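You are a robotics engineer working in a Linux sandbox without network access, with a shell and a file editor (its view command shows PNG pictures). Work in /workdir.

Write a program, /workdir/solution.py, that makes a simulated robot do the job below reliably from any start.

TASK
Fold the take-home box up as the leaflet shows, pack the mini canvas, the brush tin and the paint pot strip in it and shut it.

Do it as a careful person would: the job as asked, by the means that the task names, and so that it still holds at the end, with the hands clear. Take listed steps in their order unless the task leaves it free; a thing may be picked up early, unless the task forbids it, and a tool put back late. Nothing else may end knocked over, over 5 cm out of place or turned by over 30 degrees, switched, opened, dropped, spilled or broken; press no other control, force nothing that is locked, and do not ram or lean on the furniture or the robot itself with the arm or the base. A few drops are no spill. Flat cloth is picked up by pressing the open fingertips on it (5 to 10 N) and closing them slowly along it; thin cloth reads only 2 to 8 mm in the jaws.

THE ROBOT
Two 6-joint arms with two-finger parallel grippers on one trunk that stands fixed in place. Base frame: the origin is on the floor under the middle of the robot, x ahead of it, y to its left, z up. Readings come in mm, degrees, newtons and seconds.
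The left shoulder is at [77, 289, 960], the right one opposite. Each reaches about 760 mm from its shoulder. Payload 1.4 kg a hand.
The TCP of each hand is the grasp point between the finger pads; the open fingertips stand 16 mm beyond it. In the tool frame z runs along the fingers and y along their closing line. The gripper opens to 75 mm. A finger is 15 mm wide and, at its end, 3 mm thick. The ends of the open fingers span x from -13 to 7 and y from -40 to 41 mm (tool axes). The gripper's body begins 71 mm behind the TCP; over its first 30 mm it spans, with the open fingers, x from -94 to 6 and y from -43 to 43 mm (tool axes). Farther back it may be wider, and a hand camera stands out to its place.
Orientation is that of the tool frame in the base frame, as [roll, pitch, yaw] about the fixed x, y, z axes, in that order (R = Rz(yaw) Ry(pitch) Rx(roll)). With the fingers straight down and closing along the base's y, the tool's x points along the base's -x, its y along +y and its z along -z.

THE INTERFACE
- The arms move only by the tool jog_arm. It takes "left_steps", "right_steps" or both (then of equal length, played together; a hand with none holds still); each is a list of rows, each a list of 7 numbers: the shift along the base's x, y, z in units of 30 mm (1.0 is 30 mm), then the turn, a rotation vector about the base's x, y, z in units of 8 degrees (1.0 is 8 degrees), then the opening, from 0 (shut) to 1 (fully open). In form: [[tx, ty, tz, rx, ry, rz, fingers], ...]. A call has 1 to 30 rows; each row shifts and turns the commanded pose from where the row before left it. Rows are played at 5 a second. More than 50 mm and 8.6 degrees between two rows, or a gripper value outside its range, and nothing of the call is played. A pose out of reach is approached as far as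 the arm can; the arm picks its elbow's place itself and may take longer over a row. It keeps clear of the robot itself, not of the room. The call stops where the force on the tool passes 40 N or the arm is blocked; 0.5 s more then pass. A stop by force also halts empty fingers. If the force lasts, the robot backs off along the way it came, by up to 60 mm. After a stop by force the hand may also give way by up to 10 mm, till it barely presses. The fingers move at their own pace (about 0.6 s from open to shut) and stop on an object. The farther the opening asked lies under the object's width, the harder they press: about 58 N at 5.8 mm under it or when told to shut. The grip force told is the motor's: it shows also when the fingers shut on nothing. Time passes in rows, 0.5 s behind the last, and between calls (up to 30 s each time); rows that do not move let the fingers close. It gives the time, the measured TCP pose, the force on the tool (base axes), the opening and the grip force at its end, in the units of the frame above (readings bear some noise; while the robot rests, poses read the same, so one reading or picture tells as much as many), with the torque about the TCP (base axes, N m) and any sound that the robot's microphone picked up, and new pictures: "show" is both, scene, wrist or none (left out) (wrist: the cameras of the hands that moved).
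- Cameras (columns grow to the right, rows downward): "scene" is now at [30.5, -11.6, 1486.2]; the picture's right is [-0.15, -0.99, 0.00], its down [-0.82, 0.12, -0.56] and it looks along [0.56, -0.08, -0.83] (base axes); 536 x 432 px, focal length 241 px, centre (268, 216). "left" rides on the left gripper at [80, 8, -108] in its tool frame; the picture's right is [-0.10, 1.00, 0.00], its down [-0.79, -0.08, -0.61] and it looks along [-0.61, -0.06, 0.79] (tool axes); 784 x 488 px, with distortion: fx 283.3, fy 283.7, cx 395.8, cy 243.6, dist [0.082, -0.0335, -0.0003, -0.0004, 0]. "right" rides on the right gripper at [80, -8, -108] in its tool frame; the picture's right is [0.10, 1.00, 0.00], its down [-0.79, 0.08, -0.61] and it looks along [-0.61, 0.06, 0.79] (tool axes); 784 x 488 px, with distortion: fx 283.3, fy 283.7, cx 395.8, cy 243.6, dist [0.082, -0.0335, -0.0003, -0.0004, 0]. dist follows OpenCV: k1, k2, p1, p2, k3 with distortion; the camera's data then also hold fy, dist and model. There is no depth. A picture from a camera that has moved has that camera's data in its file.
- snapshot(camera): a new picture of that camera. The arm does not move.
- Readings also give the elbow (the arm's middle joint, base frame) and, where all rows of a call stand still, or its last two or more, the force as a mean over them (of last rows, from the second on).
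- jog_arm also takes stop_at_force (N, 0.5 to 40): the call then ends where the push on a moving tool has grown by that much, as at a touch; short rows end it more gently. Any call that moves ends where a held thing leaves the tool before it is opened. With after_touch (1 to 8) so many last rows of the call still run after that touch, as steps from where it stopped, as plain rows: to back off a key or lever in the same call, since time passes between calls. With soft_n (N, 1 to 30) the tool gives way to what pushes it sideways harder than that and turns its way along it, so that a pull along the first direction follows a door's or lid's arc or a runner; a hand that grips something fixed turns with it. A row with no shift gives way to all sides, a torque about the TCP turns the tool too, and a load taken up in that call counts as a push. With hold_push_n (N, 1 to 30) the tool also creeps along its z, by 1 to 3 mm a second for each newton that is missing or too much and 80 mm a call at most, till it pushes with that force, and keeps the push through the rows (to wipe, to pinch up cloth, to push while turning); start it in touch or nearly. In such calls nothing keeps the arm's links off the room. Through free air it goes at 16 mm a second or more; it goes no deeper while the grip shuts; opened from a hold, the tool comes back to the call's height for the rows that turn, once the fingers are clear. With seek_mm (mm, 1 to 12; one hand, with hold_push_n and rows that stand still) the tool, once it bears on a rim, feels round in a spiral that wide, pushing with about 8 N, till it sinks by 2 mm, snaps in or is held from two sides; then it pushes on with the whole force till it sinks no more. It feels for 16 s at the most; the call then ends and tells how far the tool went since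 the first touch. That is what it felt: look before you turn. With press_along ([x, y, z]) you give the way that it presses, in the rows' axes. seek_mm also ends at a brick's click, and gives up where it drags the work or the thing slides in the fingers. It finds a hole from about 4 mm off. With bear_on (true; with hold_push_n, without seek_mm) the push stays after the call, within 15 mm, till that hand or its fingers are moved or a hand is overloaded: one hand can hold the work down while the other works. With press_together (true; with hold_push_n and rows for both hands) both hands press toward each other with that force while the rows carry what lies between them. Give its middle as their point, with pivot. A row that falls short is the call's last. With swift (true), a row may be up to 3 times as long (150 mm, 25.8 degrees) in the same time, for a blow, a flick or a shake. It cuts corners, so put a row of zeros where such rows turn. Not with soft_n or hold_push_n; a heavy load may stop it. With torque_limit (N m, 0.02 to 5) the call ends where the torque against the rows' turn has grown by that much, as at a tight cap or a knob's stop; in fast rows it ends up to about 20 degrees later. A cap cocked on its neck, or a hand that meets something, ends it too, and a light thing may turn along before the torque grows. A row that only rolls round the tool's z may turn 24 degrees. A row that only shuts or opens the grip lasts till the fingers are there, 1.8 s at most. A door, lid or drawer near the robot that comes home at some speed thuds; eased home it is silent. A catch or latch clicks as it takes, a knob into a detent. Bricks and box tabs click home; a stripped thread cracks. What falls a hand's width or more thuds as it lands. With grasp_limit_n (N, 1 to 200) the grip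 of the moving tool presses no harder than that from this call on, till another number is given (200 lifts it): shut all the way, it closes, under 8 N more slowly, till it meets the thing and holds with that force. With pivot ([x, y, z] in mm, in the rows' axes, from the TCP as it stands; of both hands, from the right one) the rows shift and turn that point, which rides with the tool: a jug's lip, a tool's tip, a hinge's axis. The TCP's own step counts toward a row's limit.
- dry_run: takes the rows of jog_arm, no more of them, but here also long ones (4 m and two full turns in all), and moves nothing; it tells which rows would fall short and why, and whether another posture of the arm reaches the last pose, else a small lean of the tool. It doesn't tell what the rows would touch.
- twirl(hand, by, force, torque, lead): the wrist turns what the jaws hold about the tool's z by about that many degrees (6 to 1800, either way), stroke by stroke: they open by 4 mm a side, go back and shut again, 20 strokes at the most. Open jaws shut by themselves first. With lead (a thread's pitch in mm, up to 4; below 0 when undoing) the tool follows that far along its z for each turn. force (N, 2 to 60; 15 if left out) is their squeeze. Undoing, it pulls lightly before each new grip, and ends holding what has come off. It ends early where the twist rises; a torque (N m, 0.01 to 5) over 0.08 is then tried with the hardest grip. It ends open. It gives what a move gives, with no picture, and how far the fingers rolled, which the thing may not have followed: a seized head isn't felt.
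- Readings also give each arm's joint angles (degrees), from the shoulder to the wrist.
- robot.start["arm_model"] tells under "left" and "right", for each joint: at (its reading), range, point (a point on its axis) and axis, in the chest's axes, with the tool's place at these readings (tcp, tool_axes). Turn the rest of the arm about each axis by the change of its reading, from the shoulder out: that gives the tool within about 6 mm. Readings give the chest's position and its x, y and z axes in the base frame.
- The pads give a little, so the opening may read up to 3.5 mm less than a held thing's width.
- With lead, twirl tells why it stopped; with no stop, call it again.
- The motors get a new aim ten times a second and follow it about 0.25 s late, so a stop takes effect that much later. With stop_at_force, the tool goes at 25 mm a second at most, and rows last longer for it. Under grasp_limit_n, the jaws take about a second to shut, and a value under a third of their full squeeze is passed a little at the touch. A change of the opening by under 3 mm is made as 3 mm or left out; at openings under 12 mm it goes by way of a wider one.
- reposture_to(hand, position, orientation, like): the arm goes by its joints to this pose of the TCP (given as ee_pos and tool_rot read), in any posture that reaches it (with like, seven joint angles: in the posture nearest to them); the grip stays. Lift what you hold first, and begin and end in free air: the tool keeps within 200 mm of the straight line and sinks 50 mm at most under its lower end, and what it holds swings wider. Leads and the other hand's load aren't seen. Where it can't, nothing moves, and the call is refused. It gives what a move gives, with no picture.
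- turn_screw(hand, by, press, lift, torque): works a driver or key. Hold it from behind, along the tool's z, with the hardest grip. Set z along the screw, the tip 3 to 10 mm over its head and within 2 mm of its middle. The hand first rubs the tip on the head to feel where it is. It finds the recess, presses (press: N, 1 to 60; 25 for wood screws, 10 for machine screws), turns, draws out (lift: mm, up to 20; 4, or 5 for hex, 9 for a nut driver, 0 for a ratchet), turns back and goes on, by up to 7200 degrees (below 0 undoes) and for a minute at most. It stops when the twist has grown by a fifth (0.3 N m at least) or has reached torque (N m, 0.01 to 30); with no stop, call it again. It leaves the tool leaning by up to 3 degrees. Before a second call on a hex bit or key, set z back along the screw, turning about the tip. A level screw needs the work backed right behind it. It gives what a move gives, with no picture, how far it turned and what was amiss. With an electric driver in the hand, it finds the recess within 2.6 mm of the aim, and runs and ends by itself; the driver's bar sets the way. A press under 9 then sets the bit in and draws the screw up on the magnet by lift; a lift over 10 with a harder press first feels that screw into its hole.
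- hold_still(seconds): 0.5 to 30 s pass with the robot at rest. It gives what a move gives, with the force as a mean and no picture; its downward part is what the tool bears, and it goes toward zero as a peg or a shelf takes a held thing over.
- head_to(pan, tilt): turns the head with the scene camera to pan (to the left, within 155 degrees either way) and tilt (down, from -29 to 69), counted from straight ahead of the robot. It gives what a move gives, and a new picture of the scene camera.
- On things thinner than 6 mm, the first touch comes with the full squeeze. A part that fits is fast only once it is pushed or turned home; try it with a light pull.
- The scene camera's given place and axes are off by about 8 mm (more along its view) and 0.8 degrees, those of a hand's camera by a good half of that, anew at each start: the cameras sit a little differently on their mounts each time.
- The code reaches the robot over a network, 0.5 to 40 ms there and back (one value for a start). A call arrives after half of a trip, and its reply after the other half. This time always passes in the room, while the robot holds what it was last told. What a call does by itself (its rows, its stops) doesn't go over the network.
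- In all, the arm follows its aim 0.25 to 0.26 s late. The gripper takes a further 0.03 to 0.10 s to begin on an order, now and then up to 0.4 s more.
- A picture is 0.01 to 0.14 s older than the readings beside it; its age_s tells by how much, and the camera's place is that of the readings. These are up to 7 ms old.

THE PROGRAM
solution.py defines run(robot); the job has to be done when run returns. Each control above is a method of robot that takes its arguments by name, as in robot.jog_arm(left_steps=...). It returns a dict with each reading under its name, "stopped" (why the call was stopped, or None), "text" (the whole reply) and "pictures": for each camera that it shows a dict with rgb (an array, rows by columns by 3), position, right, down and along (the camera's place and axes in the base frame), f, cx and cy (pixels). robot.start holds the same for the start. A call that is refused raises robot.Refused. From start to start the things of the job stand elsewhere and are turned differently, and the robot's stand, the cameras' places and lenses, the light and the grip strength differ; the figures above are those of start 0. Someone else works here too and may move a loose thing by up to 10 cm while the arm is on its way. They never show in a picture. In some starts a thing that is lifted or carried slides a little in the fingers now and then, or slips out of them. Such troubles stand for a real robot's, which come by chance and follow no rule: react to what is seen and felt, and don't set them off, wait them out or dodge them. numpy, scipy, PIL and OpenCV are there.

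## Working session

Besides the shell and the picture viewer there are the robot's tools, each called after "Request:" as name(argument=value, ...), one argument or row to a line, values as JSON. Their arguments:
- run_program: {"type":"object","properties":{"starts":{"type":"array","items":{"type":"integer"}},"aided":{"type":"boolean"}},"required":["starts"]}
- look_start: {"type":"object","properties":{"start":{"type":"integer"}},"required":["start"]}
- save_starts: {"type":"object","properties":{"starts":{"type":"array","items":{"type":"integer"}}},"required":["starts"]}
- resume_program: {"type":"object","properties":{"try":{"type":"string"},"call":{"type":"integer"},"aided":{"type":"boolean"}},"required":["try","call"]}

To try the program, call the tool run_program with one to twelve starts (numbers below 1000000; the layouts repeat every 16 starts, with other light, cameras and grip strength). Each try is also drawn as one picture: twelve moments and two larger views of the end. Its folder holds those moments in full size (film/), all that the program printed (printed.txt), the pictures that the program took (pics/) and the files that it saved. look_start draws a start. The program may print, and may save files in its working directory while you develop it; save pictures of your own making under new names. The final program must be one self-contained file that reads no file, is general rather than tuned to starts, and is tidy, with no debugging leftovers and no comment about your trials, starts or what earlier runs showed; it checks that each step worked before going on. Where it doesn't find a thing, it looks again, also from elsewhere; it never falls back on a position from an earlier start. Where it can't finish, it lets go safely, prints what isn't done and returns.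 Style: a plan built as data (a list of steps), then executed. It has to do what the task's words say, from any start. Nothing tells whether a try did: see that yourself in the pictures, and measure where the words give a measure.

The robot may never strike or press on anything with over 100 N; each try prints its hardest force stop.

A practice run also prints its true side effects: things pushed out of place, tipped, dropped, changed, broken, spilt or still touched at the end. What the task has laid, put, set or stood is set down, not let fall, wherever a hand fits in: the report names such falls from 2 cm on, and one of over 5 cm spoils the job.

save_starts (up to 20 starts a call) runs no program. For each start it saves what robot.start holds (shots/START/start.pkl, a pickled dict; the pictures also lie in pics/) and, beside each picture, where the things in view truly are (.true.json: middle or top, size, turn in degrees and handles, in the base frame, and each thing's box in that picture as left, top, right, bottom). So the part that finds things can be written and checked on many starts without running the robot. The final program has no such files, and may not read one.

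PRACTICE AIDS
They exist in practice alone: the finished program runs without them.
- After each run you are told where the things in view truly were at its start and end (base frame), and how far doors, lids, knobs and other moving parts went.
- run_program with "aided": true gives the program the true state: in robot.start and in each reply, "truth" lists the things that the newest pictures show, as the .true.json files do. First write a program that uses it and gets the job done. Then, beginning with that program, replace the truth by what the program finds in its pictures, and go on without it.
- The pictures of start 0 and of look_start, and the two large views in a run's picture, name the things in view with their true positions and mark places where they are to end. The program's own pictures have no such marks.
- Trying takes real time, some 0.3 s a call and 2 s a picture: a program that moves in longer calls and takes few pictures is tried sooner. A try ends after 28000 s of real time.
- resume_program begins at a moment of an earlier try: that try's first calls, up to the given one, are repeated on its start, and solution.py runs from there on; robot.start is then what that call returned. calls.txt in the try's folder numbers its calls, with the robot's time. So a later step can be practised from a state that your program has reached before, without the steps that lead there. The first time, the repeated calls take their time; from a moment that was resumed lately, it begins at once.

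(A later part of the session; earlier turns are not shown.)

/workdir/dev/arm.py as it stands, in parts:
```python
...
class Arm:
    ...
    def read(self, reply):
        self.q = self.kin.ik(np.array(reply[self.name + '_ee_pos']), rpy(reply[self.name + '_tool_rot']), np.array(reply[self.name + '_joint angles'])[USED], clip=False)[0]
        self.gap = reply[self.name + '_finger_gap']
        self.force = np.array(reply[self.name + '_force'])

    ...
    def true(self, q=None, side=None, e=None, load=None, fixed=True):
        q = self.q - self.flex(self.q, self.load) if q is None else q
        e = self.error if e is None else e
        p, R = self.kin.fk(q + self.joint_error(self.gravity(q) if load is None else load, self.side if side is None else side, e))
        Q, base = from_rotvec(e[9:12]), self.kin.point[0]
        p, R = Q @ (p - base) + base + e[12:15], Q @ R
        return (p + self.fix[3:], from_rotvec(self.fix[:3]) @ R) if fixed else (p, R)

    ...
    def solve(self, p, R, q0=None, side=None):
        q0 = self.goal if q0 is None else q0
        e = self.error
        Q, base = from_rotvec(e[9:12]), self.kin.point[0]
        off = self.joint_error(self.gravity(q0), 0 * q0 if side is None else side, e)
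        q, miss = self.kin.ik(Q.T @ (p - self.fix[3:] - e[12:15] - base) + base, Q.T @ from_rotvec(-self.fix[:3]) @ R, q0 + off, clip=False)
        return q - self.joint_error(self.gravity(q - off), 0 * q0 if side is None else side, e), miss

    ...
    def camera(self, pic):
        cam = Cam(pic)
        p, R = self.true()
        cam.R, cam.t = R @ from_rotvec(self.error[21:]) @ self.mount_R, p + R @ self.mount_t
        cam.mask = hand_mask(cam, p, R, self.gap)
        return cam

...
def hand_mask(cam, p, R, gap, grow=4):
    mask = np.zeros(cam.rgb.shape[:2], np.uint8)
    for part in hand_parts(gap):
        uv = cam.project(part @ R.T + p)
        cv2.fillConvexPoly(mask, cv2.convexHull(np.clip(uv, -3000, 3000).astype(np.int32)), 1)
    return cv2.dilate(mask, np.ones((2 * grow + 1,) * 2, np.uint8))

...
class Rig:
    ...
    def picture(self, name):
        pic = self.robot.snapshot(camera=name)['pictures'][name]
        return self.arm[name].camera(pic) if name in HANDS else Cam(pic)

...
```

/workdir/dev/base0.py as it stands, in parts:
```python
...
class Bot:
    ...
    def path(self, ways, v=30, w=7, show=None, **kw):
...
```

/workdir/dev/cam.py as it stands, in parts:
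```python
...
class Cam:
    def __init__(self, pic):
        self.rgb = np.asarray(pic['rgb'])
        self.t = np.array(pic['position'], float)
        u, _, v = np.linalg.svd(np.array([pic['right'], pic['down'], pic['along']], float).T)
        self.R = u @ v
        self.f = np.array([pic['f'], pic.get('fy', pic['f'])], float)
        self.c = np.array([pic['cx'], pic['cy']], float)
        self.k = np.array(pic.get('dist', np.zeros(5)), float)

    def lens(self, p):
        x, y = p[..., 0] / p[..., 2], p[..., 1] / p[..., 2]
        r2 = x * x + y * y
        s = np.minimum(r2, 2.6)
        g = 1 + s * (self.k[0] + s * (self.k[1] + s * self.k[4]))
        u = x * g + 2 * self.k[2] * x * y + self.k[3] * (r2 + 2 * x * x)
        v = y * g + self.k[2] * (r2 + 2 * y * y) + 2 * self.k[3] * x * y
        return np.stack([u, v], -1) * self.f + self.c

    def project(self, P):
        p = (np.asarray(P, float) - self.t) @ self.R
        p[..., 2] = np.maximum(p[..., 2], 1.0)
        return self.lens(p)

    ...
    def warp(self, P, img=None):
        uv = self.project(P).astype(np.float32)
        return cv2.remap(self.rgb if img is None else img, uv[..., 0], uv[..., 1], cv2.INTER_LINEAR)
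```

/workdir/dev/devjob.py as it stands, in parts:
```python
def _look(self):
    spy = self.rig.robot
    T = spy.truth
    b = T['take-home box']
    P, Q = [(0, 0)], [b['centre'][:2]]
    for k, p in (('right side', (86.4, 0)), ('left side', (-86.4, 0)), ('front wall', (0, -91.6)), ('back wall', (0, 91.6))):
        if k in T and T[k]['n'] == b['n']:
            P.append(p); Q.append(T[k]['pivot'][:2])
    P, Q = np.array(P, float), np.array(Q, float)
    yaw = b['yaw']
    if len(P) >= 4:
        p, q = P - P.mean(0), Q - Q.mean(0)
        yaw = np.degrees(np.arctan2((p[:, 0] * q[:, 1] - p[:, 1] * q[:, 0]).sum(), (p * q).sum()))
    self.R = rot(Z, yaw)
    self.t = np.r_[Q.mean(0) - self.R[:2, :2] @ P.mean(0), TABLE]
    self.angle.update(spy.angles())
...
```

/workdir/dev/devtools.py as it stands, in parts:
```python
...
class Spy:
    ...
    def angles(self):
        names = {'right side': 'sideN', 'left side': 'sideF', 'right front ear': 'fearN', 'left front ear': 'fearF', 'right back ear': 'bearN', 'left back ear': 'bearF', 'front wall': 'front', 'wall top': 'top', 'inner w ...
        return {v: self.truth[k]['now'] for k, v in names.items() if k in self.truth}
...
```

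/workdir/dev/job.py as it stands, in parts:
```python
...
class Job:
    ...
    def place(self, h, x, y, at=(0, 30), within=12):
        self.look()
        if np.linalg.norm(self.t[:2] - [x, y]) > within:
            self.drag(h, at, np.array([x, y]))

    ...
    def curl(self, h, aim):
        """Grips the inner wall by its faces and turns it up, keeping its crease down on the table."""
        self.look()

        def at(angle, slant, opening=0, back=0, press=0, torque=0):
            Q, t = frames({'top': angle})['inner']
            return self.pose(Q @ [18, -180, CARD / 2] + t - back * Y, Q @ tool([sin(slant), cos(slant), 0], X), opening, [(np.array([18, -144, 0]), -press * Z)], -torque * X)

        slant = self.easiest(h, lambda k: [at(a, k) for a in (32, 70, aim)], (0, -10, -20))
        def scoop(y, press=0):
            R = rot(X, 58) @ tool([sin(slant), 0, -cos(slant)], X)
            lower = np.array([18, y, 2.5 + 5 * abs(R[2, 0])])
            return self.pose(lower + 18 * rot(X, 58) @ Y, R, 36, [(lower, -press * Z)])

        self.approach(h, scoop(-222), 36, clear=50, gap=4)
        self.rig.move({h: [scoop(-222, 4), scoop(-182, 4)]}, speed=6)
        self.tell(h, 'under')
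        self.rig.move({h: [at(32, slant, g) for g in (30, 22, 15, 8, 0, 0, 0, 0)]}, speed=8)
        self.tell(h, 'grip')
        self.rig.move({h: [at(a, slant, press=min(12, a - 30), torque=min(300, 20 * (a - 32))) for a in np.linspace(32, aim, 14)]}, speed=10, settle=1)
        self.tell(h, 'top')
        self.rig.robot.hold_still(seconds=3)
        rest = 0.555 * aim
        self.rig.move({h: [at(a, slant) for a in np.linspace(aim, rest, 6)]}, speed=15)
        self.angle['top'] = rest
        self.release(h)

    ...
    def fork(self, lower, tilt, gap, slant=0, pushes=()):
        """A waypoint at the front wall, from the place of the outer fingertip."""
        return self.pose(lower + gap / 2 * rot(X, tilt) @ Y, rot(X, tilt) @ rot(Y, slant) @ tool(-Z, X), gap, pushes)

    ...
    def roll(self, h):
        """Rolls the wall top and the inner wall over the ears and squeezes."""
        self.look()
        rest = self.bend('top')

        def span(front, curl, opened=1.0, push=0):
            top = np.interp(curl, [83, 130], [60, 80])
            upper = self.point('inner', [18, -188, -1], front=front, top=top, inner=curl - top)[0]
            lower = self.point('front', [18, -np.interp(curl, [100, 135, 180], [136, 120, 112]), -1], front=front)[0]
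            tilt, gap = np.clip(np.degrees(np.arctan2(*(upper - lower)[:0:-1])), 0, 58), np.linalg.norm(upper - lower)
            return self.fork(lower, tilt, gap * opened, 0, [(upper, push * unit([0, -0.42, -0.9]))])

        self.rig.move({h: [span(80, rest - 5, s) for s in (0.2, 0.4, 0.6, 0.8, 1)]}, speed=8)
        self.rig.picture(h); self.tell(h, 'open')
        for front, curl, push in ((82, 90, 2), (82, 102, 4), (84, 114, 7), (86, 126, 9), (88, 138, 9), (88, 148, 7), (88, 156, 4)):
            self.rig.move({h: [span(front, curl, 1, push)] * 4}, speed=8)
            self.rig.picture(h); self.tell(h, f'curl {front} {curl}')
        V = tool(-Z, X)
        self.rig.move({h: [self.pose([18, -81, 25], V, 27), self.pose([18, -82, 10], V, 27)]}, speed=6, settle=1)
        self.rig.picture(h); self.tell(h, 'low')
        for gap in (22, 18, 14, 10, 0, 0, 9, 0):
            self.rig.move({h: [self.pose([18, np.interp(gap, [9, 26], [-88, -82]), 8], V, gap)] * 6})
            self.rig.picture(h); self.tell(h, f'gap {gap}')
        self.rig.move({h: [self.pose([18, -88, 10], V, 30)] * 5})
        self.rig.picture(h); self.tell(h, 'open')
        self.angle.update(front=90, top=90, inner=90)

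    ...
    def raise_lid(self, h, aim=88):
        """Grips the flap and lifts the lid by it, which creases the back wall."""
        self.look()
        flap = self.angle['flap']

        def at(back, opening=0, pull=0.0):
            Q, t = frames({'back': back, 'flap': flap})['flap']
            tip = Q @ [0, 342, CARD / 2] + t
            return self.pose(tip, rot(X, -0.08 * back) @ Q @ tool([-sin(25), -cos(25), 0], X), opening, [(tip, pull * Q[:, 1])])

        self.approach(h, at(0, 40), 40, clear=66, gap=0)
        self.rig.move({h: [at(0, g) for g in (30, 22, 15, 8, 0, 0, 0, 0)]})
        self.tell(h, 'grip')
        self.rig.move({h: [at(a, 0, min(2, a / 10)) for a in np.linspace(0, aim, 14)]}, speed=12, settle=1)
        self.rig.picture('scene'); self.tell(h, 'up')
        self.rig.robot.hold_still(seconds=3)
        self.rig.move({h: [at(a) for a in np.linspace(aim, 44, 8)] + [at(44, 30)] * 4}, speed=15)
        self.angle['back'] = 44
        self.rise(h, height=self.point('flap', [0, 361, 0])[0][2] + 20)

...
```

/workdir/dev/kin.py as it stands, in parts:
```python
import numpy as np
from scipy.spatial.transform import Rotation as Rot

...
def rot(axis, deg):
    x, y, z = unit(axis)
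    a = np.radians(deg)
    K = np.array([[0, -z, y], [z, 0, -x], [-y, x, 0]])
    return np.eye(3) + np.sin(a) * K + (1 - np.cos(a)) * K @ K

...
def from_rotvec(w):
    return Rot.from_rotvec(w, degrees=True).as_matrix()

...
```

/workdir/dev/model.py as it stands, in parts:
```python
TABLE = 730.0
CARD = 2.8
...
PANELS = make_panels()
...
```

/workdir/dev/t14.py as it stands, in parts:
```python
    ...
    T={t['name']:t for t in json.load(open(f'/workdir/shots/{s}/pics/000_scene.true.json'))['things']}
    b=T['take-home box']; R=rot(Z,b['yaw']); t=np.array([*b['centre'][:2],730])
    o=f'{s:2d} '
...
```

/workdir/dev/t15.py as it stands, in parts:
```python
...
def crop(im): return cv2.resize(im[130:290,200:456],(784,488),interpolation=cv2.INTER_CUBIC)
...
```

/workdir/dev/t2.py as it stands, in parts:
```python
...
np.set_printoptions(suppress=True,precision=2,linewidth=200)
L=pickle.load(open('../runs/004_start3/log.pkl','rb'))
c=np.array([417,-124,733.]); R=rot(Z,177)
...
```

View /workdir/pics/a.png

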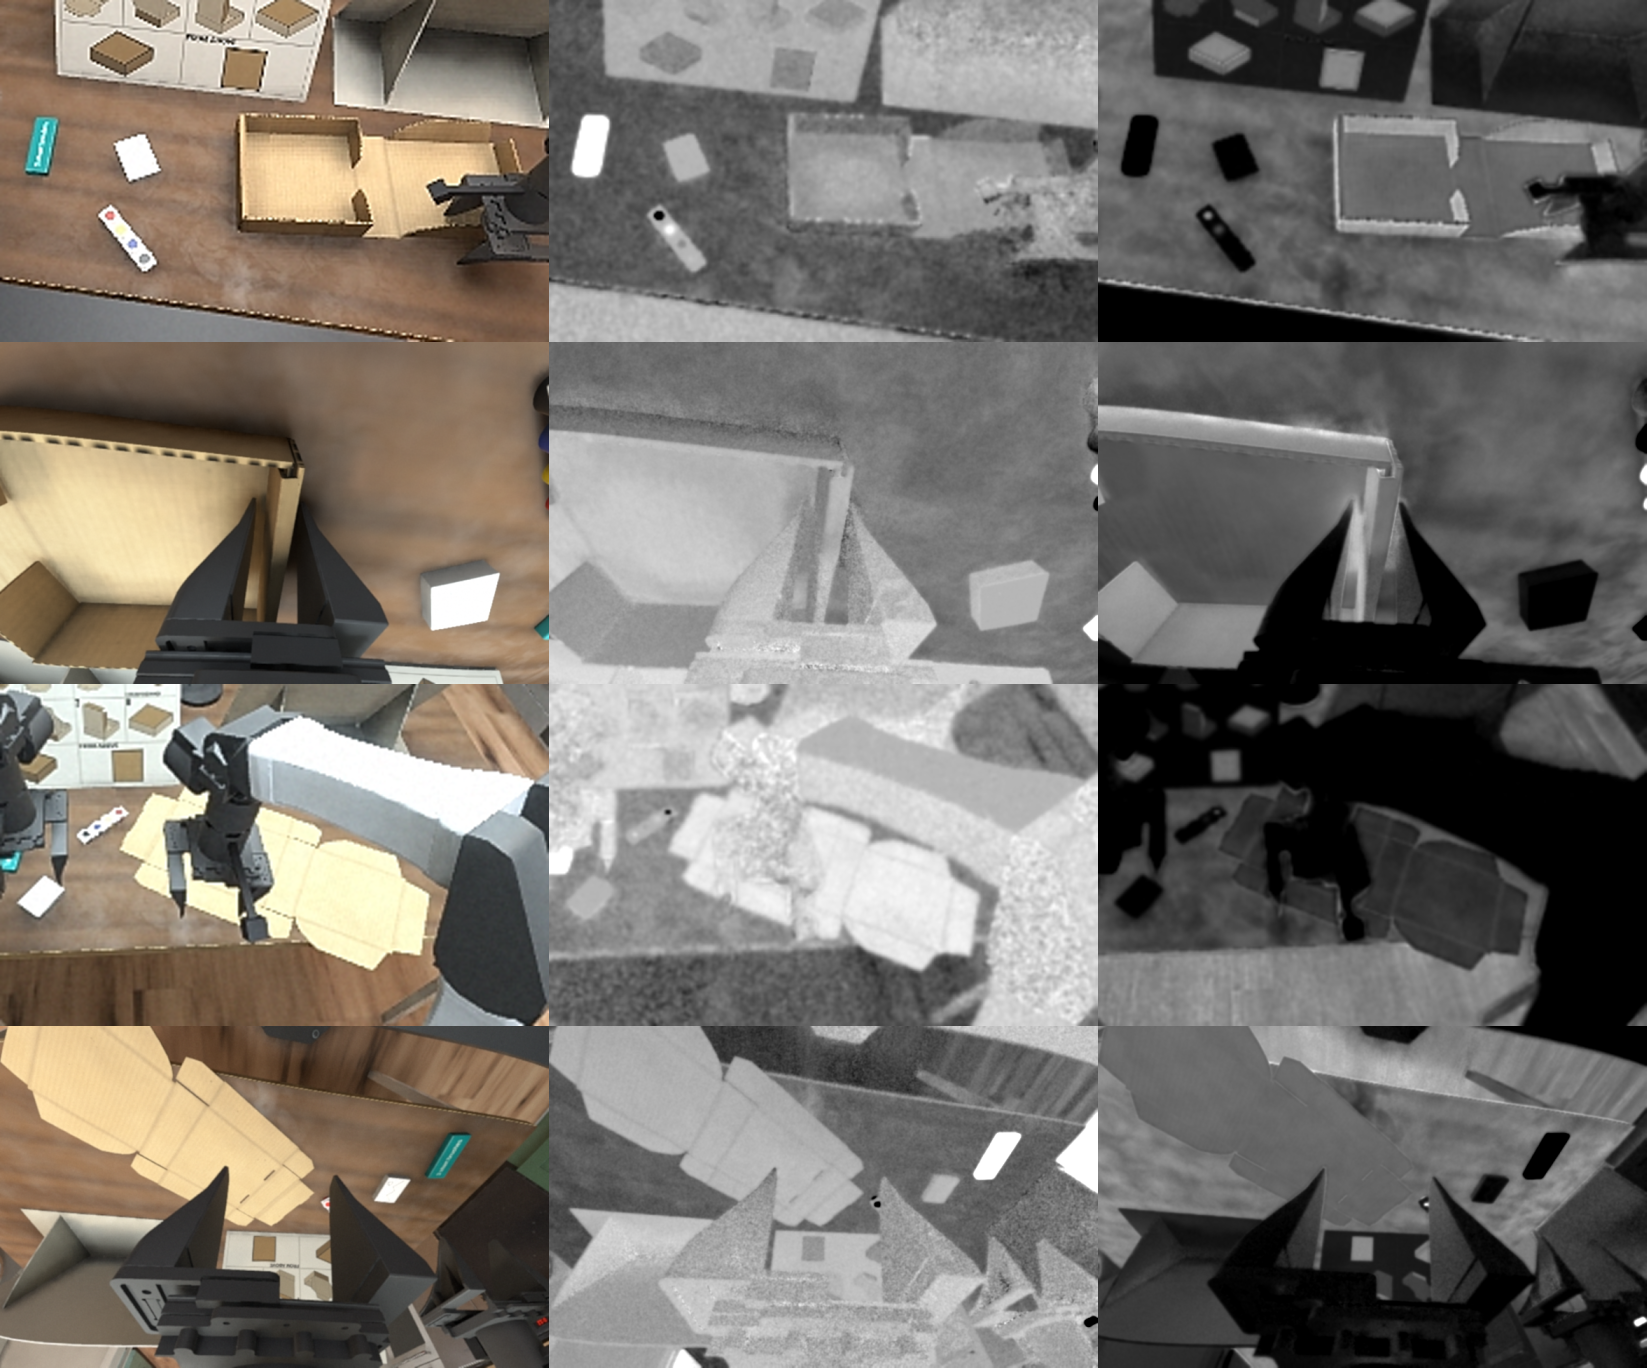

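```bash
mkdir -p /workdir/src && cd /workdir/src && cp ../dev/kin.py ../dev/cam.py ../dev/model.py ../dev/arm.py . && cat >> model.py <<'E'

HINGES = list(PANELS)[1:]

def carried(name):
    """A panel and all that hang on it."""
    return [name] + [n for child, p in PANELS.items() if p[0] == name for n in carried(child)]

def inside(outline, points):
    """Which points lie in the convex hull of an outline."""
    walls = ConvexHull(outline).equations
    return (points[..., :2] @ walls[:, :2].T + walls[:, 2]).max(-1) < 0

class Box:
    """Where the blank lies and how far its hinges are bent. In its frame y runs from the front to the lid."""

    def __init__(self, x, y, yaw, angle=None):
        self.place = np.array([x, y, yaw], float)
        self.angle = dict(angle or dict.fromkeys(HINGES, 0.0))

    @property
    def R(self):
        return rot(Z, self.place[2])

    @property
    def t(self):
        return np.r_[self.place[:2], TABLE]

    def frames(self, **angles):
        return frames({**self.angle, **angles})

    def point(self, name, flat, **angles):
        R, t = self.frames(**angles)[name]
        return R @ flat + t

    def world_frames(self, **angles):
        R, t = self.R, self.t
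        return {name: (R @ Q, R @ s + t) for name, (Q, s) in self.frames(**angles).items()}
E
sed -i 's/^from scipy.spatial.transform import Rotation as Rot/from scipy.spatial import ConvexHull\nfrom scipy.spatial.transform import Rotation as Rot/' kin.py
cat > see.py <<'E'
def sample_edges(step=5.0):
    """Points along the panels' outlines: panel, place, outward normal, and whether they lie on the panel's hinge."""
    rows = []
    for k, (name, (parent, _, _, outline)) in enumerate(PANELS.items()):
        outline = np.array(outline, float)
        for a, b in zip(outline, np.roll(outline, -1, 0)):
            length = np.linalg.norm(b - a)
            n, count = np.array([b[1] - a[1], a[0] - b[0]]) / length, int(length / step + 0.3)
            for s in (np.arange(count) + 0.5) / max(count, 1):
                p = a + s * (b - a)
                if not any(q[0] == name and inside(q[3], p + n) for q in PANELS.values()):
                    rows.append((k, *p, 0, *n, 0, parent is not None and inside(PANELS[parent][3], p + n)))
    rows = np.array(rows, float)
    return rows[:, 0].astype(int), rows[:, 1:4], rows[:, 4:7], rows[:, 7] > 0

EDGE_PANEL, EDGE_AT, EDGE_OUT, EDGE_FOLD = sample_edges()
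PANEL_WALLS = [ConvexHull(p[3]).equations for p in PANELS.values()]

def on_panels(names):
    return np.isin(EDGE_PANEL, [list(PANELS).index(n) for n in names])

def lookup(image, uv):
    """The pixels nearest to these places; zero outside the picture."""
    u, v = np.rint(uv[..., 0]).astype(int), np.rint(uv[..., 1]).astype(int)
    ok = (u >= 0) & (v >= 0) & (u < image.shape[1]) & (v < image.shape[0])
    return image[v * ok, u * ok] * ok.reshape(ok.shape + (1,) * (image.ndim - 2))

def grown(mask, by):
    return cv2.dilate(mask.astype(np.float32), cv2.getStructuringElement(cv2.MORPH_ELLIPSE, (2 * by + 1,) * 2))

def blurred(image, sigma):
    return cv2.GaussianBlur(image.astype(np.float32), (0, 0), sigma)

class View:
    """A picture made ready for finding card: the card is yellower than the table, and the robot is grey."""

    def __init__(self, cam, near, doubt):
        self.cam, self.doubt = cam, np.repeat(doubt, 3)
        self.pixel = np.linalg.norm(cam.t - near) / cam.f[0]
        self.fine = 1 if self.pixel > 2 else 2
        level = np.log(blurred(cam.rgb, 0.6 * self.fine) + 8)
        red, yellow = level[..., 0] - level[..., 1], level[..., 1] - level[..., 2]
        self.colour = np.dstack([np.sqrt(blurred(cam.rgb[..., 1], 0.5 * self.fine) + 8) / 5, 1.5 * red, 1.5 * yellow])
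        self.warmth, hue = red + yellow, 0.6 * yellow - red
        around = cam.project(near + np.mgrid[-150:151:10, -300:301:10, 0:1].reshape(3, -1).T)
        warm = lookup(self.warmth * (cam.mask == 0), around) > 0.2
        table = np.percentile(lookup(hue, around)[warm], 20) if warm.sum() > 20 else -0.1
        self.cold = (self.warmth < 0.13) | (cam.mask > 0)
        self.card = np.clip((hue - table - 0.04) / 0.05, 0, 1) * ~self.cold
        self.free = 1 - grown(self.cold, 2 * self.fine)
        self.free[:3] = self.free[-3:] = self.free[:, :3] = self.free[:, -3:] = 0
        gx, gy = (cv2.Sobel(self.colour, cv2.CV_32F, *d) * self.fine / 8 for d in ((1, 0), (0, 1)))
        xx, xy, yy = (gx * gx).sum(2), (gx * gy).sum(2), (gy * gy).sum(2)
        near_card = grown(blurred(self.card, 0.6 * self.fine), 2 * self.fine)
        self.grain = np.dstack([xx - yy, 2 * xy]) * (self.free * near_card / (xx + yy + 0.05 ** 2))[..., None]

    def edge_map(self, blur_mm):
        """For each pixel the direction of the card's edge there (as a doubled angle), and whether it is in plain view."""
        sigma = max(0.7, blur_mm / self.pixel)
        return np.dstack([blurred(self.grain, sigma) * max(1, sigma / self.fine), self.free])

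    def edges(self, box, chosen=True, **angles):
        """The edge points that should show: their numbers, places, and the picture's direction across them."""
        eye = self.cam.t
        R, t = (np.array(a) for a in zip(*box.world_frames(**angles).values()))
        bend = np.array([0] + [angles.get(n, box.angle[n]) for n in HINGES])
        i = np.nonzero(chosen & (~EDGE_FOLD | (bend[EDGE_PANEL] > 35)))[0]
        k = EDGE_PANEL[i]
        eyes = np.einsum('kji,kj->ki', R, eye - t)
        P = np.einsum('nij,nj->ni', R[k], EDGE_AT[i] + CARD * (eyes[k, 2:] > CARD / 2) * Z) + t[k]
        out = np.einsum('nij,nj->ni', R[k], EDGE_OUT[i])
        uv = self.cam.project(P)
        along = self.cam.project(P + np.cross(R[k, :, 2], out)) - uv
        across = along[:, ::-1] * [1, -1] / (np.linalg.norm(along, axis=1, keepdims=True) + 1e-9)
        rays = np.stack([P, P + 4 * out]) - eye
        far = np.linalg.norm(rays, axis=-1)
        first, what = np.full(far.shape, 1e9), np.full(far.shape, -1)
        for j, walls in enumerate(PANEL_WALLS):
            d = rays @ R[j]
            s = (CARD / 2 - eyes[j, 2]) / (d[..., 2] + 1e-9)
            hit = ((eyes[j, :2] + s[..., None] * d[..., :2]) @ walls[:, :2].T + walls[:, 2]).max(-1) < 1.5
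            hit &= (k != j) & (s > 0) & (s * far < first)
            first[hit], what[hit] = (s * far)[hit], j
        upward = R[:, 2, 2] * np.sign(eyes[:, 2])
        alike = (what[1] >= 0) & (np.abs(upward[what[1]] - upward[k]) < 0.25) & (out[:, 2] < 0.6)
        ok = (first[0] > far[0] - 7) & ~alike & ((P - eye) @ self.cam.R[:, 2] > 30) & (np.linalg.norm(along, axis=1) * self.pixel > 0.25)
        return i[ok], P[ok], across[ok]

    def support(self, edge_map, P, across):
        """How well the picture bears out edges at these points."""
        seen = lookup(edge_map, self.cam.project(P))
        agree = seen[..., 0] * (across[:, 0] ** 2 - across[:, 1] ** 2) + seen[..., 1] * 2 * across[:, 0] * across[:, 1]
        return ((np.clip(agree, 0, 0.7) - 0.2) * seen[..., 2]).sum(-1)

    def match(self, P, across, reach):
        """How many pixels across each point the nearest strong edge of card lies, and whether there is one."""
        uv = self.cam.project(P)
        steps = np.arange(-reach - 1, reach + 1.01, 0.5)
        line = (uv[:, None] + steps[:, None] * across[:, None]).astype(np.float32)
        grain = cv2.remap(self.grain, line[..., 0], line[..., 1], cv2.INTER_LINEAR)[:, 1:-1]
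        colour = cv2.remap(self.colour, line[..., 0], line[..., 1], cv2.INTER_LINEAR)
        agree = grain[..., 0] * (across[:, :1] ** 2 - across[:, 1:] ** 2) + grain[..., 1] * 2 * across[:, :1] * across[:, 1:]
        rise = np.linalg.norm(colour[:, 2:] - colour[:, :-2], axis=2)
        a, b, c = rise[:, :-2], rise[:, 1:-1], rise[:, 2:]
        score = np.where((b >= a) & (b >= c) & (agree[:, 1:-1] > 0.3), b / (1 + (steps[2:-2] / reach) ** 2), 0)
        n, j = np.arange(len(P)), score.argmax(1)
        between = 0.25 * (a - c)[n, j] / np.minimum((a - 2 * b + c)[n, j], -1e-6)
        return steps[2:-2][j] + between, score[n, j] > 0, lookup(self.free, uv) > 0

def search_place(box, views, chosen, span, turn):
    """Slides and turns the box to where its edges fit the pictures best."""
    step = 3.0 if span < 50 else 5.0
    shifts = np.mgrid[-span:span + 1:step, -span:span + 1:step, 0:1].reshape(3, -1).T
    turns = np.arange(-turn, turn + 0.1, step / 2)
    score = np.zeros((len(turns), len(shifts))) - (shifts ** 2).sum(1) / span ** 2
    for view in views:
        _, P, across = view.edges(box, chosen)
        every, edge_map = 1 + len(P) // 150, view.edge_map(step * 0.7)
        for row, a in zip(score, turns):
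            row += view.support(edge_map, (P[::every] - box.t) @ rot(Z, a).T + box.t + shifts[:, None], across[::every])
    a, s = np.unravel_index(score.argmax(), score.shape)
    return np.r_[shifts[s, :2], turns[a]]

def search_angle(box, views, name, low, high):
    """The angle of a hinge at which the panels that hang on it fit the pictures best."""
    chosen = on_panels(carried(name)) & ~(on_panels([name]) & EDGE_FOLD)
    angles = np.arange(low, high + 0.1, 1.0 if name in ('back', 'lid') else 2.5)
    score = -np.abs(angles - box.angle[name]) / 40
    for view in views:
        edge_map = view.edge_map(1.3)
        score += [view.support(edge_map, *view.edges(box, chosen, **{name: a})[1:]) for a in angles]
    return angles[score.argmax()]

class Fit:
    """Fits the box's place, its hinges and the cameras' errors to the edges in some pictures."""

    def __init__(self, box, views, place_doubt=(30, 30, 10)):
        self.box, self.views = box, views
        self.moved = np.zeros(3 + len(HINGES) + 6 * len(views))
        self.doubt = np.r_[place_doubt, [5.0 if box.angle[n] > 8 else 0.3 for n in HINGES], np.ravel([v.doubt for v in views])]

    def camera_part(self, k):
        return slice(3 + len(HINGES) + 6 * k, 9 + len(HINGES) + 6 * k)

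    def shift(self, d):
        self.moved += d
        self.box.place += d[:3]
        for name, by in zip(HINGES, d[3:]):
            self.box.angle[name] += by
        for k, view in enumerate(self.views):
            view.cam.nudge(d[self.camera_part(k)])

    def rows(self, k, chosen, reach):
        view, box = self.views[k], self.box
        i, P, across = view.edges(box, chosen)
        J = np.zeros((len(i), len(self.moved)))
        if len(i) == 0:
            return J, np.zeros(0), 0
        off, found, free = view.match(P, across, max(1.5 * view.fine, np.ceil(reach / view.pixel)))
        uv = view.cam.project(P)
        g = np.stack([((view.cam.project(P + 0.1 * e) - uv) * across).sum(1) * 10 for e in np.eye(3)], 1)

        def turning(about):
            return np.radians(np.cross(P - about, g))

        J[:, :2], J[:, 2] = g[:, :2], turning(box.t)[:, 2]
        for j, (name, (R, t)) in enumerate(list(box.world_frames().items())[1:]):
            _, point, axis, _ = PANELS[name]
            J[:, 3 + j] = turning(R @ [*point, CARD / 2] + t) @ R @ [*axis, 0] * on_panels(carried(name))[i]
        J[:, self.camera_part(k)] = -np.c_[turning(view.cam.pivot), g]
        noise = 0.35 * view.fine * (1 + (P[:, 2] > TABLE + 5) + EDGE_FOLD[i])
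        return (J / noise[:, None])[found & free], (off / noise)[found & free], free.sum()

    def refine(self, reaches, chosen=True):
        for reach in reaches:
            parts = [self.rows(k, chosen, reach) for k in range(len(self.views))]
            J, r = np.vstack([p[0] for p in parts]), np.concatenate([p[1] for p in parts])
            d = np.zeros(len(self.moved))
            for scale in np.geomspace(max(2, reach), max(1.5, reach / 5), 4):
                weight = 0.15 / (1 + ((r - J @ d) / scale) ** 2)
                self.knowledge = J.T @ (J * weight[:, None]) + np.diag(self.doubt ** -2)
                d = np.linalg.solve(self.knowledge, J.T @ (weight * r) - self.moved / self.doubt ** 2)
            self.shift(d)
        self.hits = np.array([(np.abs(p[1] - p[0] @ d) < 2).sum() for p in parts])
        self.share = self.hits / np.maximum(1, [p[2] for p in parts])

    def loosen(self, name, low, high):
        j = 3 + HINGES.index(name)
        self.box.angle[name] = search_angle(self.box, self.views, name, low, high)
        self.moved[j], self.doubt[j] = 0, 10

    def camera_spread(self, k):
        """The covariance of a camera's pose as the pictures alone give it."""
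        knowledge, part = self.knowledge.copy(), self.camera_part(k)
        knowledge[part, part] -= np.diag(0.95 * self.doubt[part] ** -2)
        return np.linalg.inv(knowledge)[part, part]

def table_map(cam, image, step, height=0.0):
    """A picture as seen from above on the table, and the place of each of its cells."""
    grid = np.mgrid[100:850:step, -750:600:step, TABLE + height:TABLE + height + 1][..., 0].transpose(1, 2, 0)
    return cam.warp(grid, image.astype(np.float32)), grid

def find_blank(view):
    """The flat blank's rough place, from the shape of the card in a picture."""
    card, grid = table_map(view.cam, view.card - 0.5 * ~view.cold, 6.0)
    card = np.pad(card, 70)
    best = (0, None)
    for yaw in range(0, 360, 3):
        shape = np.zeros((141, 141), np.uint8)
        for *_, outline in PANELS.values():
            corners = np.array(outline) @ rot(Z, yaw)[:2, :2].T / 6 + 70
            cv2.fillPoly(shape, [np.rint(corners[:, ::-1]).astype(np.int32)], 1)
        score = cv2.matchTemplate(card, 2 * shape - grown(shape, 5), cv2.TM_CCORR) / shape.sum()
        if score.max() > best[0]:
            best = score.max(), Box(*grid[np.unravel_index(score.argmax(), score.shape)][:2], yaw)
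    return best[1] if best[0] > 0.2 else None
E
python3 - <<'E'
import re
s=open('cam.py').read()
s=s.replace("""        self.k = np.array(pic.get('dist', np.zeros(5)), float)
""","""        self.k = np.array(pic.get('dist', np.zeros(5)), float)
        self.pivot = self.t.copy()
        self.mask = np.zeros(self.rgb.shape[:2], np.uint8)

    def nudge(self, by):
        \"\"\"Turns the camera about its pivot and shifts it.\"\"\"
        Q = from_rotvec(by[:3])
        self.R, self.t = Q @ self.R, self.pivot + Q @ (self.t - self.pivot) + by[3:]
        self.pivot = self.pivot + by[3:]
""")
open('cam.py','w').write(s)
s=open('arm.py').read()
s=s.replace("        cam.mask = hand_mask(cam, p, R, self.gap)\n","        cam.pivot, cam.mask = p, hand_mask(cam, p, R, self.gap)\n")
open('arm.py','w').write(s)
E
cat > load.py <<'E'
import os,glob,pickle,sys,json,time
D='/workdir/src'
for f in ('kin','cam','model','see','things','arm'):
    if os.path.exists(f'{D}/{f}.py'): exec(compile(open(f'{D}/{f}.py').read(),f+'.py','exec'))
np.set_printoptions(suppress=True,precision=1,linewidth=200)
def rundir(n,s='*'): return glob.glob(f'/workdir/runs/{n:03d}_start{s}')[0]
def log(n,s='*'): return pickle.load(open(rundir(n,s)+'/log.pkl','rb'))
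def tile(ims,cols,out='/workdir/pics/a.png',f=1):
    h=max(i.shape[0] for i in ims);w=max(i.shape[1] for i in ims)
    W=np.zeros((h*((len(ims)+cols-1)//cols),w*cols,3),np.uint8)
    for i,im in enumerate(ims): W[(i//cols)*h:(i//cols)*h+im.shape[0],(i%cols)*w:(i%cols)*w+im.shape[1]]=im
    cv2.imwrite(out,cv2.resize(W[...,::-1],None,fx=f,fy=f,interpolation=cv2.INTER_AREA))
NAMES={'right side': 'sideN', 'left side': 'sideF', 'right front ear': 'fearN', 'left front ear': 'fearF', 'right back ear': 'bearN', 'left back ear': 'bearF', 'front wall': 'front', 'wall top': 'top', 'inner wall': 'inner', 'back wall': 'back', 'lid': 'lid', 'lid flap': 'flap', 'right lid wing': 'wingN', 'left lid wing': 'wingF'}
def true_box(things):
    T={t['name'].replace('take-home box ',''):t for t in things}
    b=T['take-home box']
    return Box(*b['centre'][:2],b['yaw']%360,{**dict.fromkeys(HINGES,0.0),**{v:T[k]['now'] for k,v in NAMES.items() if k in T}})
def show(view,box,sc=1,crop=None):
    im=cv2.resize(view.cam.rgb,None,fx=sc,fy=sc,interpolation=cv2.INTER_CUBIC)
    i,P,ac=view.edges(box); off,found,free=view.match(P,ac,1.5*view.fine)
    for uv,o,f,fr in zip((view.cam.project(P)+.5)*sc-.5,off,found,free):
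        if np.abs(uv).max()<5000: cv2.circle(im,tuple(np.rint(uv*16).astype(int)),20,(0,0,255) if not fr else (0,255,0) if f and abs(o)<.8*view.fine else (255,0,0),-1,cv2.LINE_AA,4)
    if crop:
        u=(view.cam.project(box.t+box.R@[0,80,0])*sc).astype(int); x0=max(0,u[0]-crop[0]//2); y0=max(0,u[1]-crop[1]//2)
        im=im[y0:y0+crop[1],x0:x0+crop[0]]
    return im
E
cat > t1.py <<'E'
from load import *
ims=[]
for s in range(16):
    st=pickle.load(open(f'/workdir/shots/{s}/start.pkl','rb'))
    tb=true_box(json.load(open(f'/workdir/shots/{s}/pics/000_scene.true.json'))['things'])
    t0=time.time()
    v=View(Cam(st['pictures']['scene']),np.array([450,-100,730.]),(0.01,0.1))
    b=find_blank(v); t1=time.time(); c=b.place.copy()
    f=Fit(b,[v]); f.refine((12,8,5,3))
    o=f'{s} {c-tb.place} {b.place-tb.place} {f.hits} {f.share*100} {t1-t0:.1f} {time.time()-t1:.1f}'
    arm=Arm(st,'right'); t1=time.time()
    w=View(arm.camera(st['pictures']['right']),b.t,(4,12))
    d=search_place(b,[w],True,60,10); w.cam.nudge(np.r_[0,0,-d[2],rot(Z,-d[2])@(w.cam.pivot-b.t-[*d[:2],0])+b.t-w.cam.pivot])
    f=Fit(b,[w],(.01,.01,.01)); f.refine((20,14,10,6,4,3))
    print(o,d,f.moved[-6:],f.hits,f.share*100,f'{time.time()-t1:.1f}')
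    if s in (0,6,12): ims+=[show(v,b,4,(784,488)),show(w,b)]
tile(ims,2)
E
python3 t1.py
```

```text
0 [10. 19.  0.] [11.  18.  -0.6] [221] [75.7] 0.2 0.0 [-10.  -15.    7.5] [  2.3  -3.6   0.9 -15.6 -17.  -10.5] [260] [95.9] 0.1
1 [ -6. -21.  -2.] [-11.9 -12.3  -1.2] [149] [59.1] 0.2 0.0 [20.  -5.   7.5] [  1.6  -1.1   1.7  -4.5 -33.1 -10.5] [237] [94.] 0.1
2 [10. -2.  0.] [ 8.4 -3.5 -0.3] [156] [63.2] 0.2 0.0 [-10.  -15.    2.5] [  3.   -0.5   2.5  -8.9 -26.7   2.9] [193] [94.6] 0.1
3 [  1. -14.   0.] [-4.9 -8.6  0.5] [229] [87.4] 0.2 0.0 [  0. -10.  -5.] [ -0.7  -0.8  -0.3  -1.5  -5.9 -14.8] [230] [93.5] 0.1
4 [ 12. -10.  -1.] [ 5.3 -0.1 -0.5] [127] [42.5] 0.2 0.0 [ 5. 10.  0.] [-0.8  0.4 -0.8  6.   5.6 -1.6] [277] [94.9] 0.1
5 [-15.   4.   1.] [-12.9   5.   -0. ] [124] [49.6] 0.2 0.0 [10.   0.   2.5] [-1.3  1.5  1.6 -2.   6.  -3.2] [32] [15.2] 0.1
6 [-11.   4.   1.] [-15.3   3.5  -0.6] [157] [93.5] 0.2 0.0 [  0.  -20.    2.5] [  1.5  -2.8   0.7 -16.2  -7.9   5.5] [160] [99.4] 0.1
7 [ 2. -5.  0.] [-0.3 -1.3 -0.5] [195] [66.1] 0.1 0.0 [15. 15.  5.] [-0.3  0.9  0.5  3.3 -0.2 -0.1] [253] [95.1] 0.1
8 [20. -3. -1.] [14.3  8.3 -0.5] [135] [50.4] 0.2 0.0 [-10.   5.   0.] [-1.9  0.2 -0.4  2.5 11.4 -0.3] [241] [94.1] 0.1
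9 [ -1. -14.   0.] [-3.9 -5.9 -0.2] [136] [51.1] 0.2 0.0 [ 0.  40.  -2.5] [-3.9  1.4 -1.8  5.6 23.9  1.7] [239] [94.5] 0.1
10 [-6.  4.  2.] [-4.1  4.2  0.6] [188] [88.7] 0.2 0.0 [-5.  0.  0.] [-0.2 -3.  -1.  -9.3  3.3 -2. ] [249] [95.8] 0.1
11 [19. 13. -1.] [13.6 17.4  0.2] [115] [54.] 0.2 0.0 [-5. -5. -5.] [-1.8  1.8 -0.9 10.6 11.7 -1. ] [188] [95.4] 0.1
12 [18.  4.  0.] [15.4  2.4 -0.1] [207] [89.6] 0.2 0.0 [-40. -25.   0.] [  1.   -3.3   2.4 -25.6 -16.8  -5.2] [232] [97.1] 0.1
13 [-7. 13.  0.] [-7.1 13.  -0.2] [249] [89.6] 0.2 0.0 [ 5.  -5.   2.5] [-1.4 -1.7 -0.9 -7.   7.5  3.3] [252] [95.1] 0.1
14 [ 3. -7.  1.] [ 5.  -3.7 -0.3] [207] [78.7] 0.2 0.0 [5.  5.  2.5] [ 0.7 -0.  -0.5  3.  -4.5  2.4] [258] [93.8] 0.1
15 [  4. -12.   0.] [ 0.8 -2.6  0.2] [208] [68.9] 0.2 0.0 [5.  0.  2.5] [ 0.4 -0.7  0.1 -5.5 -3.8 -2.6] [265] [94.6] 0.1
```

```bash
cd /workdir/src; cat > t1.py <<'E'
from load import *
ims=[]
for s in range(16):
    st=pickle.load(open(f'/workdir/shots/{s}/start.pkl','rb'))
    tb=true_box(json.load(open(f'/workdir/shots/{s}/pics/000_scene.true.json'))['things'])
    t0=time.time()
    v=View(Cam(st['pictures']['scene']),np.array([450,-100,730.]),(0.8,8))
    b=find_blank(v); t1=time.time(); c=b.place.copy()
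    f=Fit(b,[v]); f.refine((12,8,5,3,3))
    o=f'{s} {b.place-tb.place} {f.moved[-6:]} {f.hits} {f.share*100}'
    arm=Arm(st,'right'); t1=time.time()
    w=View(arm.camera(st['pictures']['right']),b.t,(4,12))
    d=search_place(b,[w],True,60,10); w.cam.nudge(np.r_[0,0,-d[2],rot(Z,-d[2])@(w.cam.pivot-b.t-[*d[:2],0])+b.t-w.cam.pivot])
    f=Fit(b,[w],(.01,.01,.01)); f.refine((20,14,10,6,4,3))
    print(o,d,f.moved[-6:],f.hits,f.share*100)
    if s in (4,5): ims+=[show(v,b,4,(784,488)),show(w,b)]
tile(ims,2)
E
python3 t1.py
```

```text
0 [ 3.4 12.3 -0.1] [ -0.7   0.3   0.1   0.5   0.5 -11.1] [255] [86.4] [  0.  -10.    7.5] [  2.6  -3.6   1.5 -14.5 -21.3 -10.1] [260] [95.9]
1 [-15.6  -4.2  -1.4] [  0.6  -0.3  -0.1   0.7  -1.2 -17.8] [241] [94.9] [ 25.  -15.    7.5] [  1.9  -1.    1.5  -2.7 -36.1 -10. ] [238] [94.4]
2 [-5.2 -2.1  0. ] [ -0.2   0.6   0.    1.1   0.  -10.9] [233] [94.3] [  0.  -15.    2.5] [  3.2  -0.7   2.8 -13.3 -27.5   1.7] [194] [94.6]
3 [-2.8 -6.5  0.4] [  0.2  -0.4  -0.    0.3  -0.5 -10. ] [242] [93.1] [  0. -10.  -5.] [ -0.1  -1.   -0.3  -0.3  -6.4 -15.5] [233] [94.3]
4 [-4.7  9.  -0.5] [  0.8   0.3  -0.    1.2  -1.4 -21.7] [270] [93.8] [15.  0.  0.] [-0.7  0.4 -0.8  6.2  3.8 -1.4] [276] [94.5]
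5 [3.3 2.2 0.1] [-0.2 -1.  -0.  -1.3  0.1  9. ] [242] [94.9] [-10.   10.    2.5] [-1.6  1.7  1.4 -1.9 12.6 -3. ] [59] [29.1]
6 [-7.7  3.2 -0.6] [-0.  -0.7  0.  -0.2  0.1 -8. ] [161] [95.8] [ -5.  -20.    2.5] [  1.5  -2.8   0.7 -13.9  -8.3   5.3] [160] [99.4]
7 [-1.1  6.  -0.6] [  0.6  -0.3  -0.    0.2  -0.8 -15. ] [272] [93.8] [15. 10.  5.] [ 0.3  1.2  0.4  4.2 -0.7  1. ] [250] [94.7]
8 [-1.5  8.3 -0.4] [  0.3   0.7  -0.    1.5  -0.8 -24.5] [256] [94.8] [5. 5. 0.] [-1.7  0.2 -0.2  1.7 10.3 -0.4] [244] [95.3]
9 [-9.9  0.5 -0.3] [  0.6  -0.   -0.1   0.6  -1.  -16.1] [234] [96.3] [ 5.  35.  -2.5] [-3.5  1.5 -1.8  5.  23.9  2. ] [242] [95.7]
10 [6.1 3.6 0.6] [-0.  -0.8 -0.  -0.9  0.  -2.4] [204] [93.6] [-15.   0.   0.] [-0.3 -3.  -1.1 -9.1  3.4 -2.1] [249] [95.8]
11 [ 7.4 26.3 -0. ] [  0.7   0.1  -0.    0.8  -0.9 -11.4] [198] [93.8] [  0. -15.  -5.] [-1.7  1.8 -1.1 10.1 10.4 -0.9] [187] [95.4]
12 [11.3 -1.1  0.2] [-0.3  0.4  0.   0.5  0.4  4.8] [221] [95.3] [-30.  -20.   -2.5] [  1.   -3.2   0.1 -15.5  -9.   -4.8] [232] [97.1]
13 [-6.  11.3 -0.1] [-0.2 -0.2  0.  -0.1  0.1 -7. ] [264] [94.3] [5.  0.  2.5] [-1.1 -1.8 -0.7 -6.   8.6  3. ] [255] [96.2]
14 [ 4.1  3.9 -0.6] [  0.5  -0.4  -0.1  -0.1  -0.8 -11.2] [246] [93.9] [ 5.  -5.   2.5] [ 1.1 -0.1 -0.7  2.  -8.   2.2] [260] [94.9]
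15 [2.8 4.9 0.1] [  0.6  -0.6  -0.1   0.1  -1.2 -15.8] [284] [94.4] [  5.  -10.    2.5] [ 0.9 -0.5  0.  -2.6 -9.  -1.9] [266] [95.3]
```

View /workdir/pics/a.png

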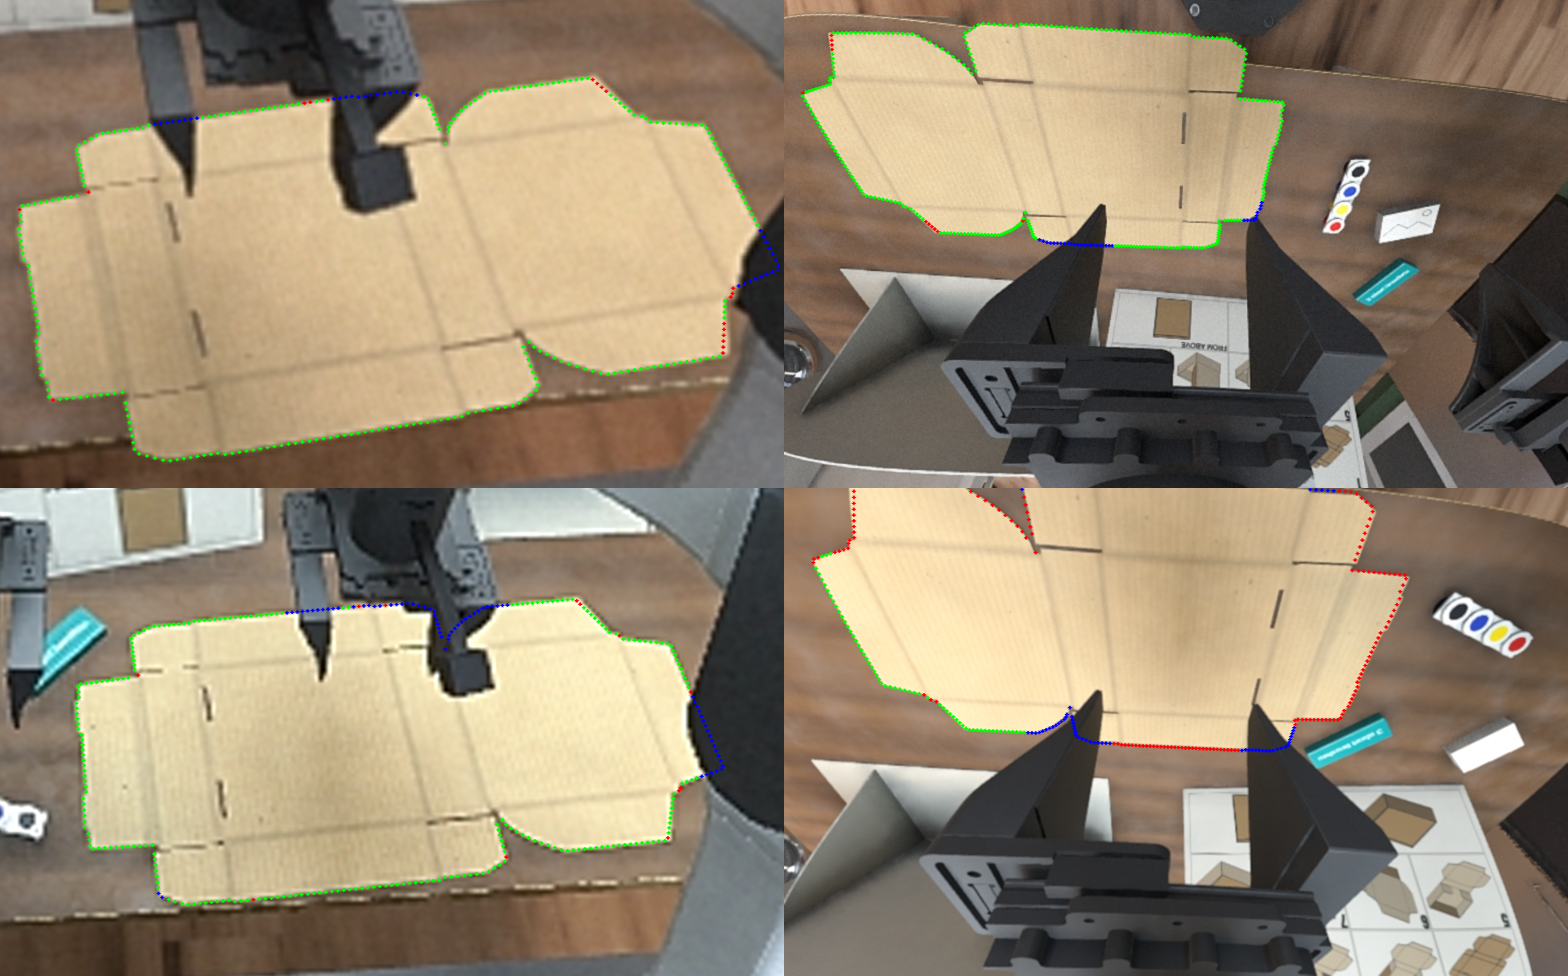

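```bash
cd /workdir/src; python3 - <<'E'
s=open('see.py').read()
s=s.replace("""        warm = lookup(self.warmth * (cam.mask == 0), around) > 0.2
        table = np.percentile(lookup(hue, around)[warm], 20) if warm.sum() > 20 else -0.1
""","""        light, hues = (lookup(a, around)[lookup(self.warmth * (cam.mask == 0), around) > 0.2] for a in (level[..., 1], hue))
        table = min(np.percentile(hues, 30), np.percentile(hues, 90) - 0.11) if len(hues) > 20 else -0.1
""").replace("light, hues = (lookup(a, around)[lookup(self.warmth * (cam.mask == 0), around) > 0.2] for a in (level[..., 1], hue))","hues = lookup(hue, around)[lookup(self.warmth * (cam.mask == 0), around) > 0.2]")
s=s.replace("""        return steps[2:-2][j] + between""","""        between = between + BIAS * np.sign(colour[n, j, 0] - colour[n, j + 4, 0]) * -1
        return steps[2:-2][j] + between""")
open('see.py','w').write(s)
E
cat > t1.py <<'E'
from load import *
import load
for load.BIAS in (0,.25,.5):
  O=[]
  for s in range(16):
    st=pickle.load(open(f'/workdir/shots/{s}/start.pkl','rb'))
    v=View(Cam(st['pictures']['scene']),np.array([450,-100,730.]),(0.8,8))
    b=find_blank(v)
    f=Fit(b,[v]); f.refine((12,8,5,3,3))
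    o=[*f.moved[-6:],*f.share*100,np.sqrt(np.mean(np.minimum(f.rows(0,True,3)[1]**2,4)))*10]
    arm=Arm(st,'right'); t1=time.time()
    w=View(arm.camera(st['pictures']['right']),b.t,(4,12))
    d=search_place(b,[w],True,60,10); w.cam.nudge(np.r_[0,0,-d[2],rot(Z,-d[2])@(w.cam.pivot-b.t-[*d[:2],0])+b.t-w.cam.pivot])
    f=Fit(b,[w],(.01,.01,.01)); f.refine((20,14,10,6,4,3))
    O.append(o+[f.moved[-1],f.share[0]*100,np.sqrt(np.mean(np.minimum(f.rows(0,True,3)[1]**2,4)))*10])
  print(load.BIAS,np.mean(O,0),np.std(O,0))
E
python3 t1.py
```

```text
0 [  0.2  -0.2  -0.    0.3  -0.5 -10.6  94.    7.7  -2.2  95.    7.5] [0.4 0.5 0.  0.7 0.6 8.5 2.2 0.6 5.4 1.8 0.7]
0.25 [ 0.2 -0.5 -0.  -0.1 -0.4 -9.4 93.4  7.8 -1.8 94.9  7.5] [0.5 0.5 0.  0.7 0.7 8.4 2.7 0.6 5.4 1.6 0.8]
0.5 [ 0.3 -0.8 -0.  -0.4 -0.4 -7.8 91.6  8.4 -1.4 94.7  7.6] [0.6 0.5 0.  0.7 0.7 8.2 3.1 0.6 5.4 1.6 0.8]
```

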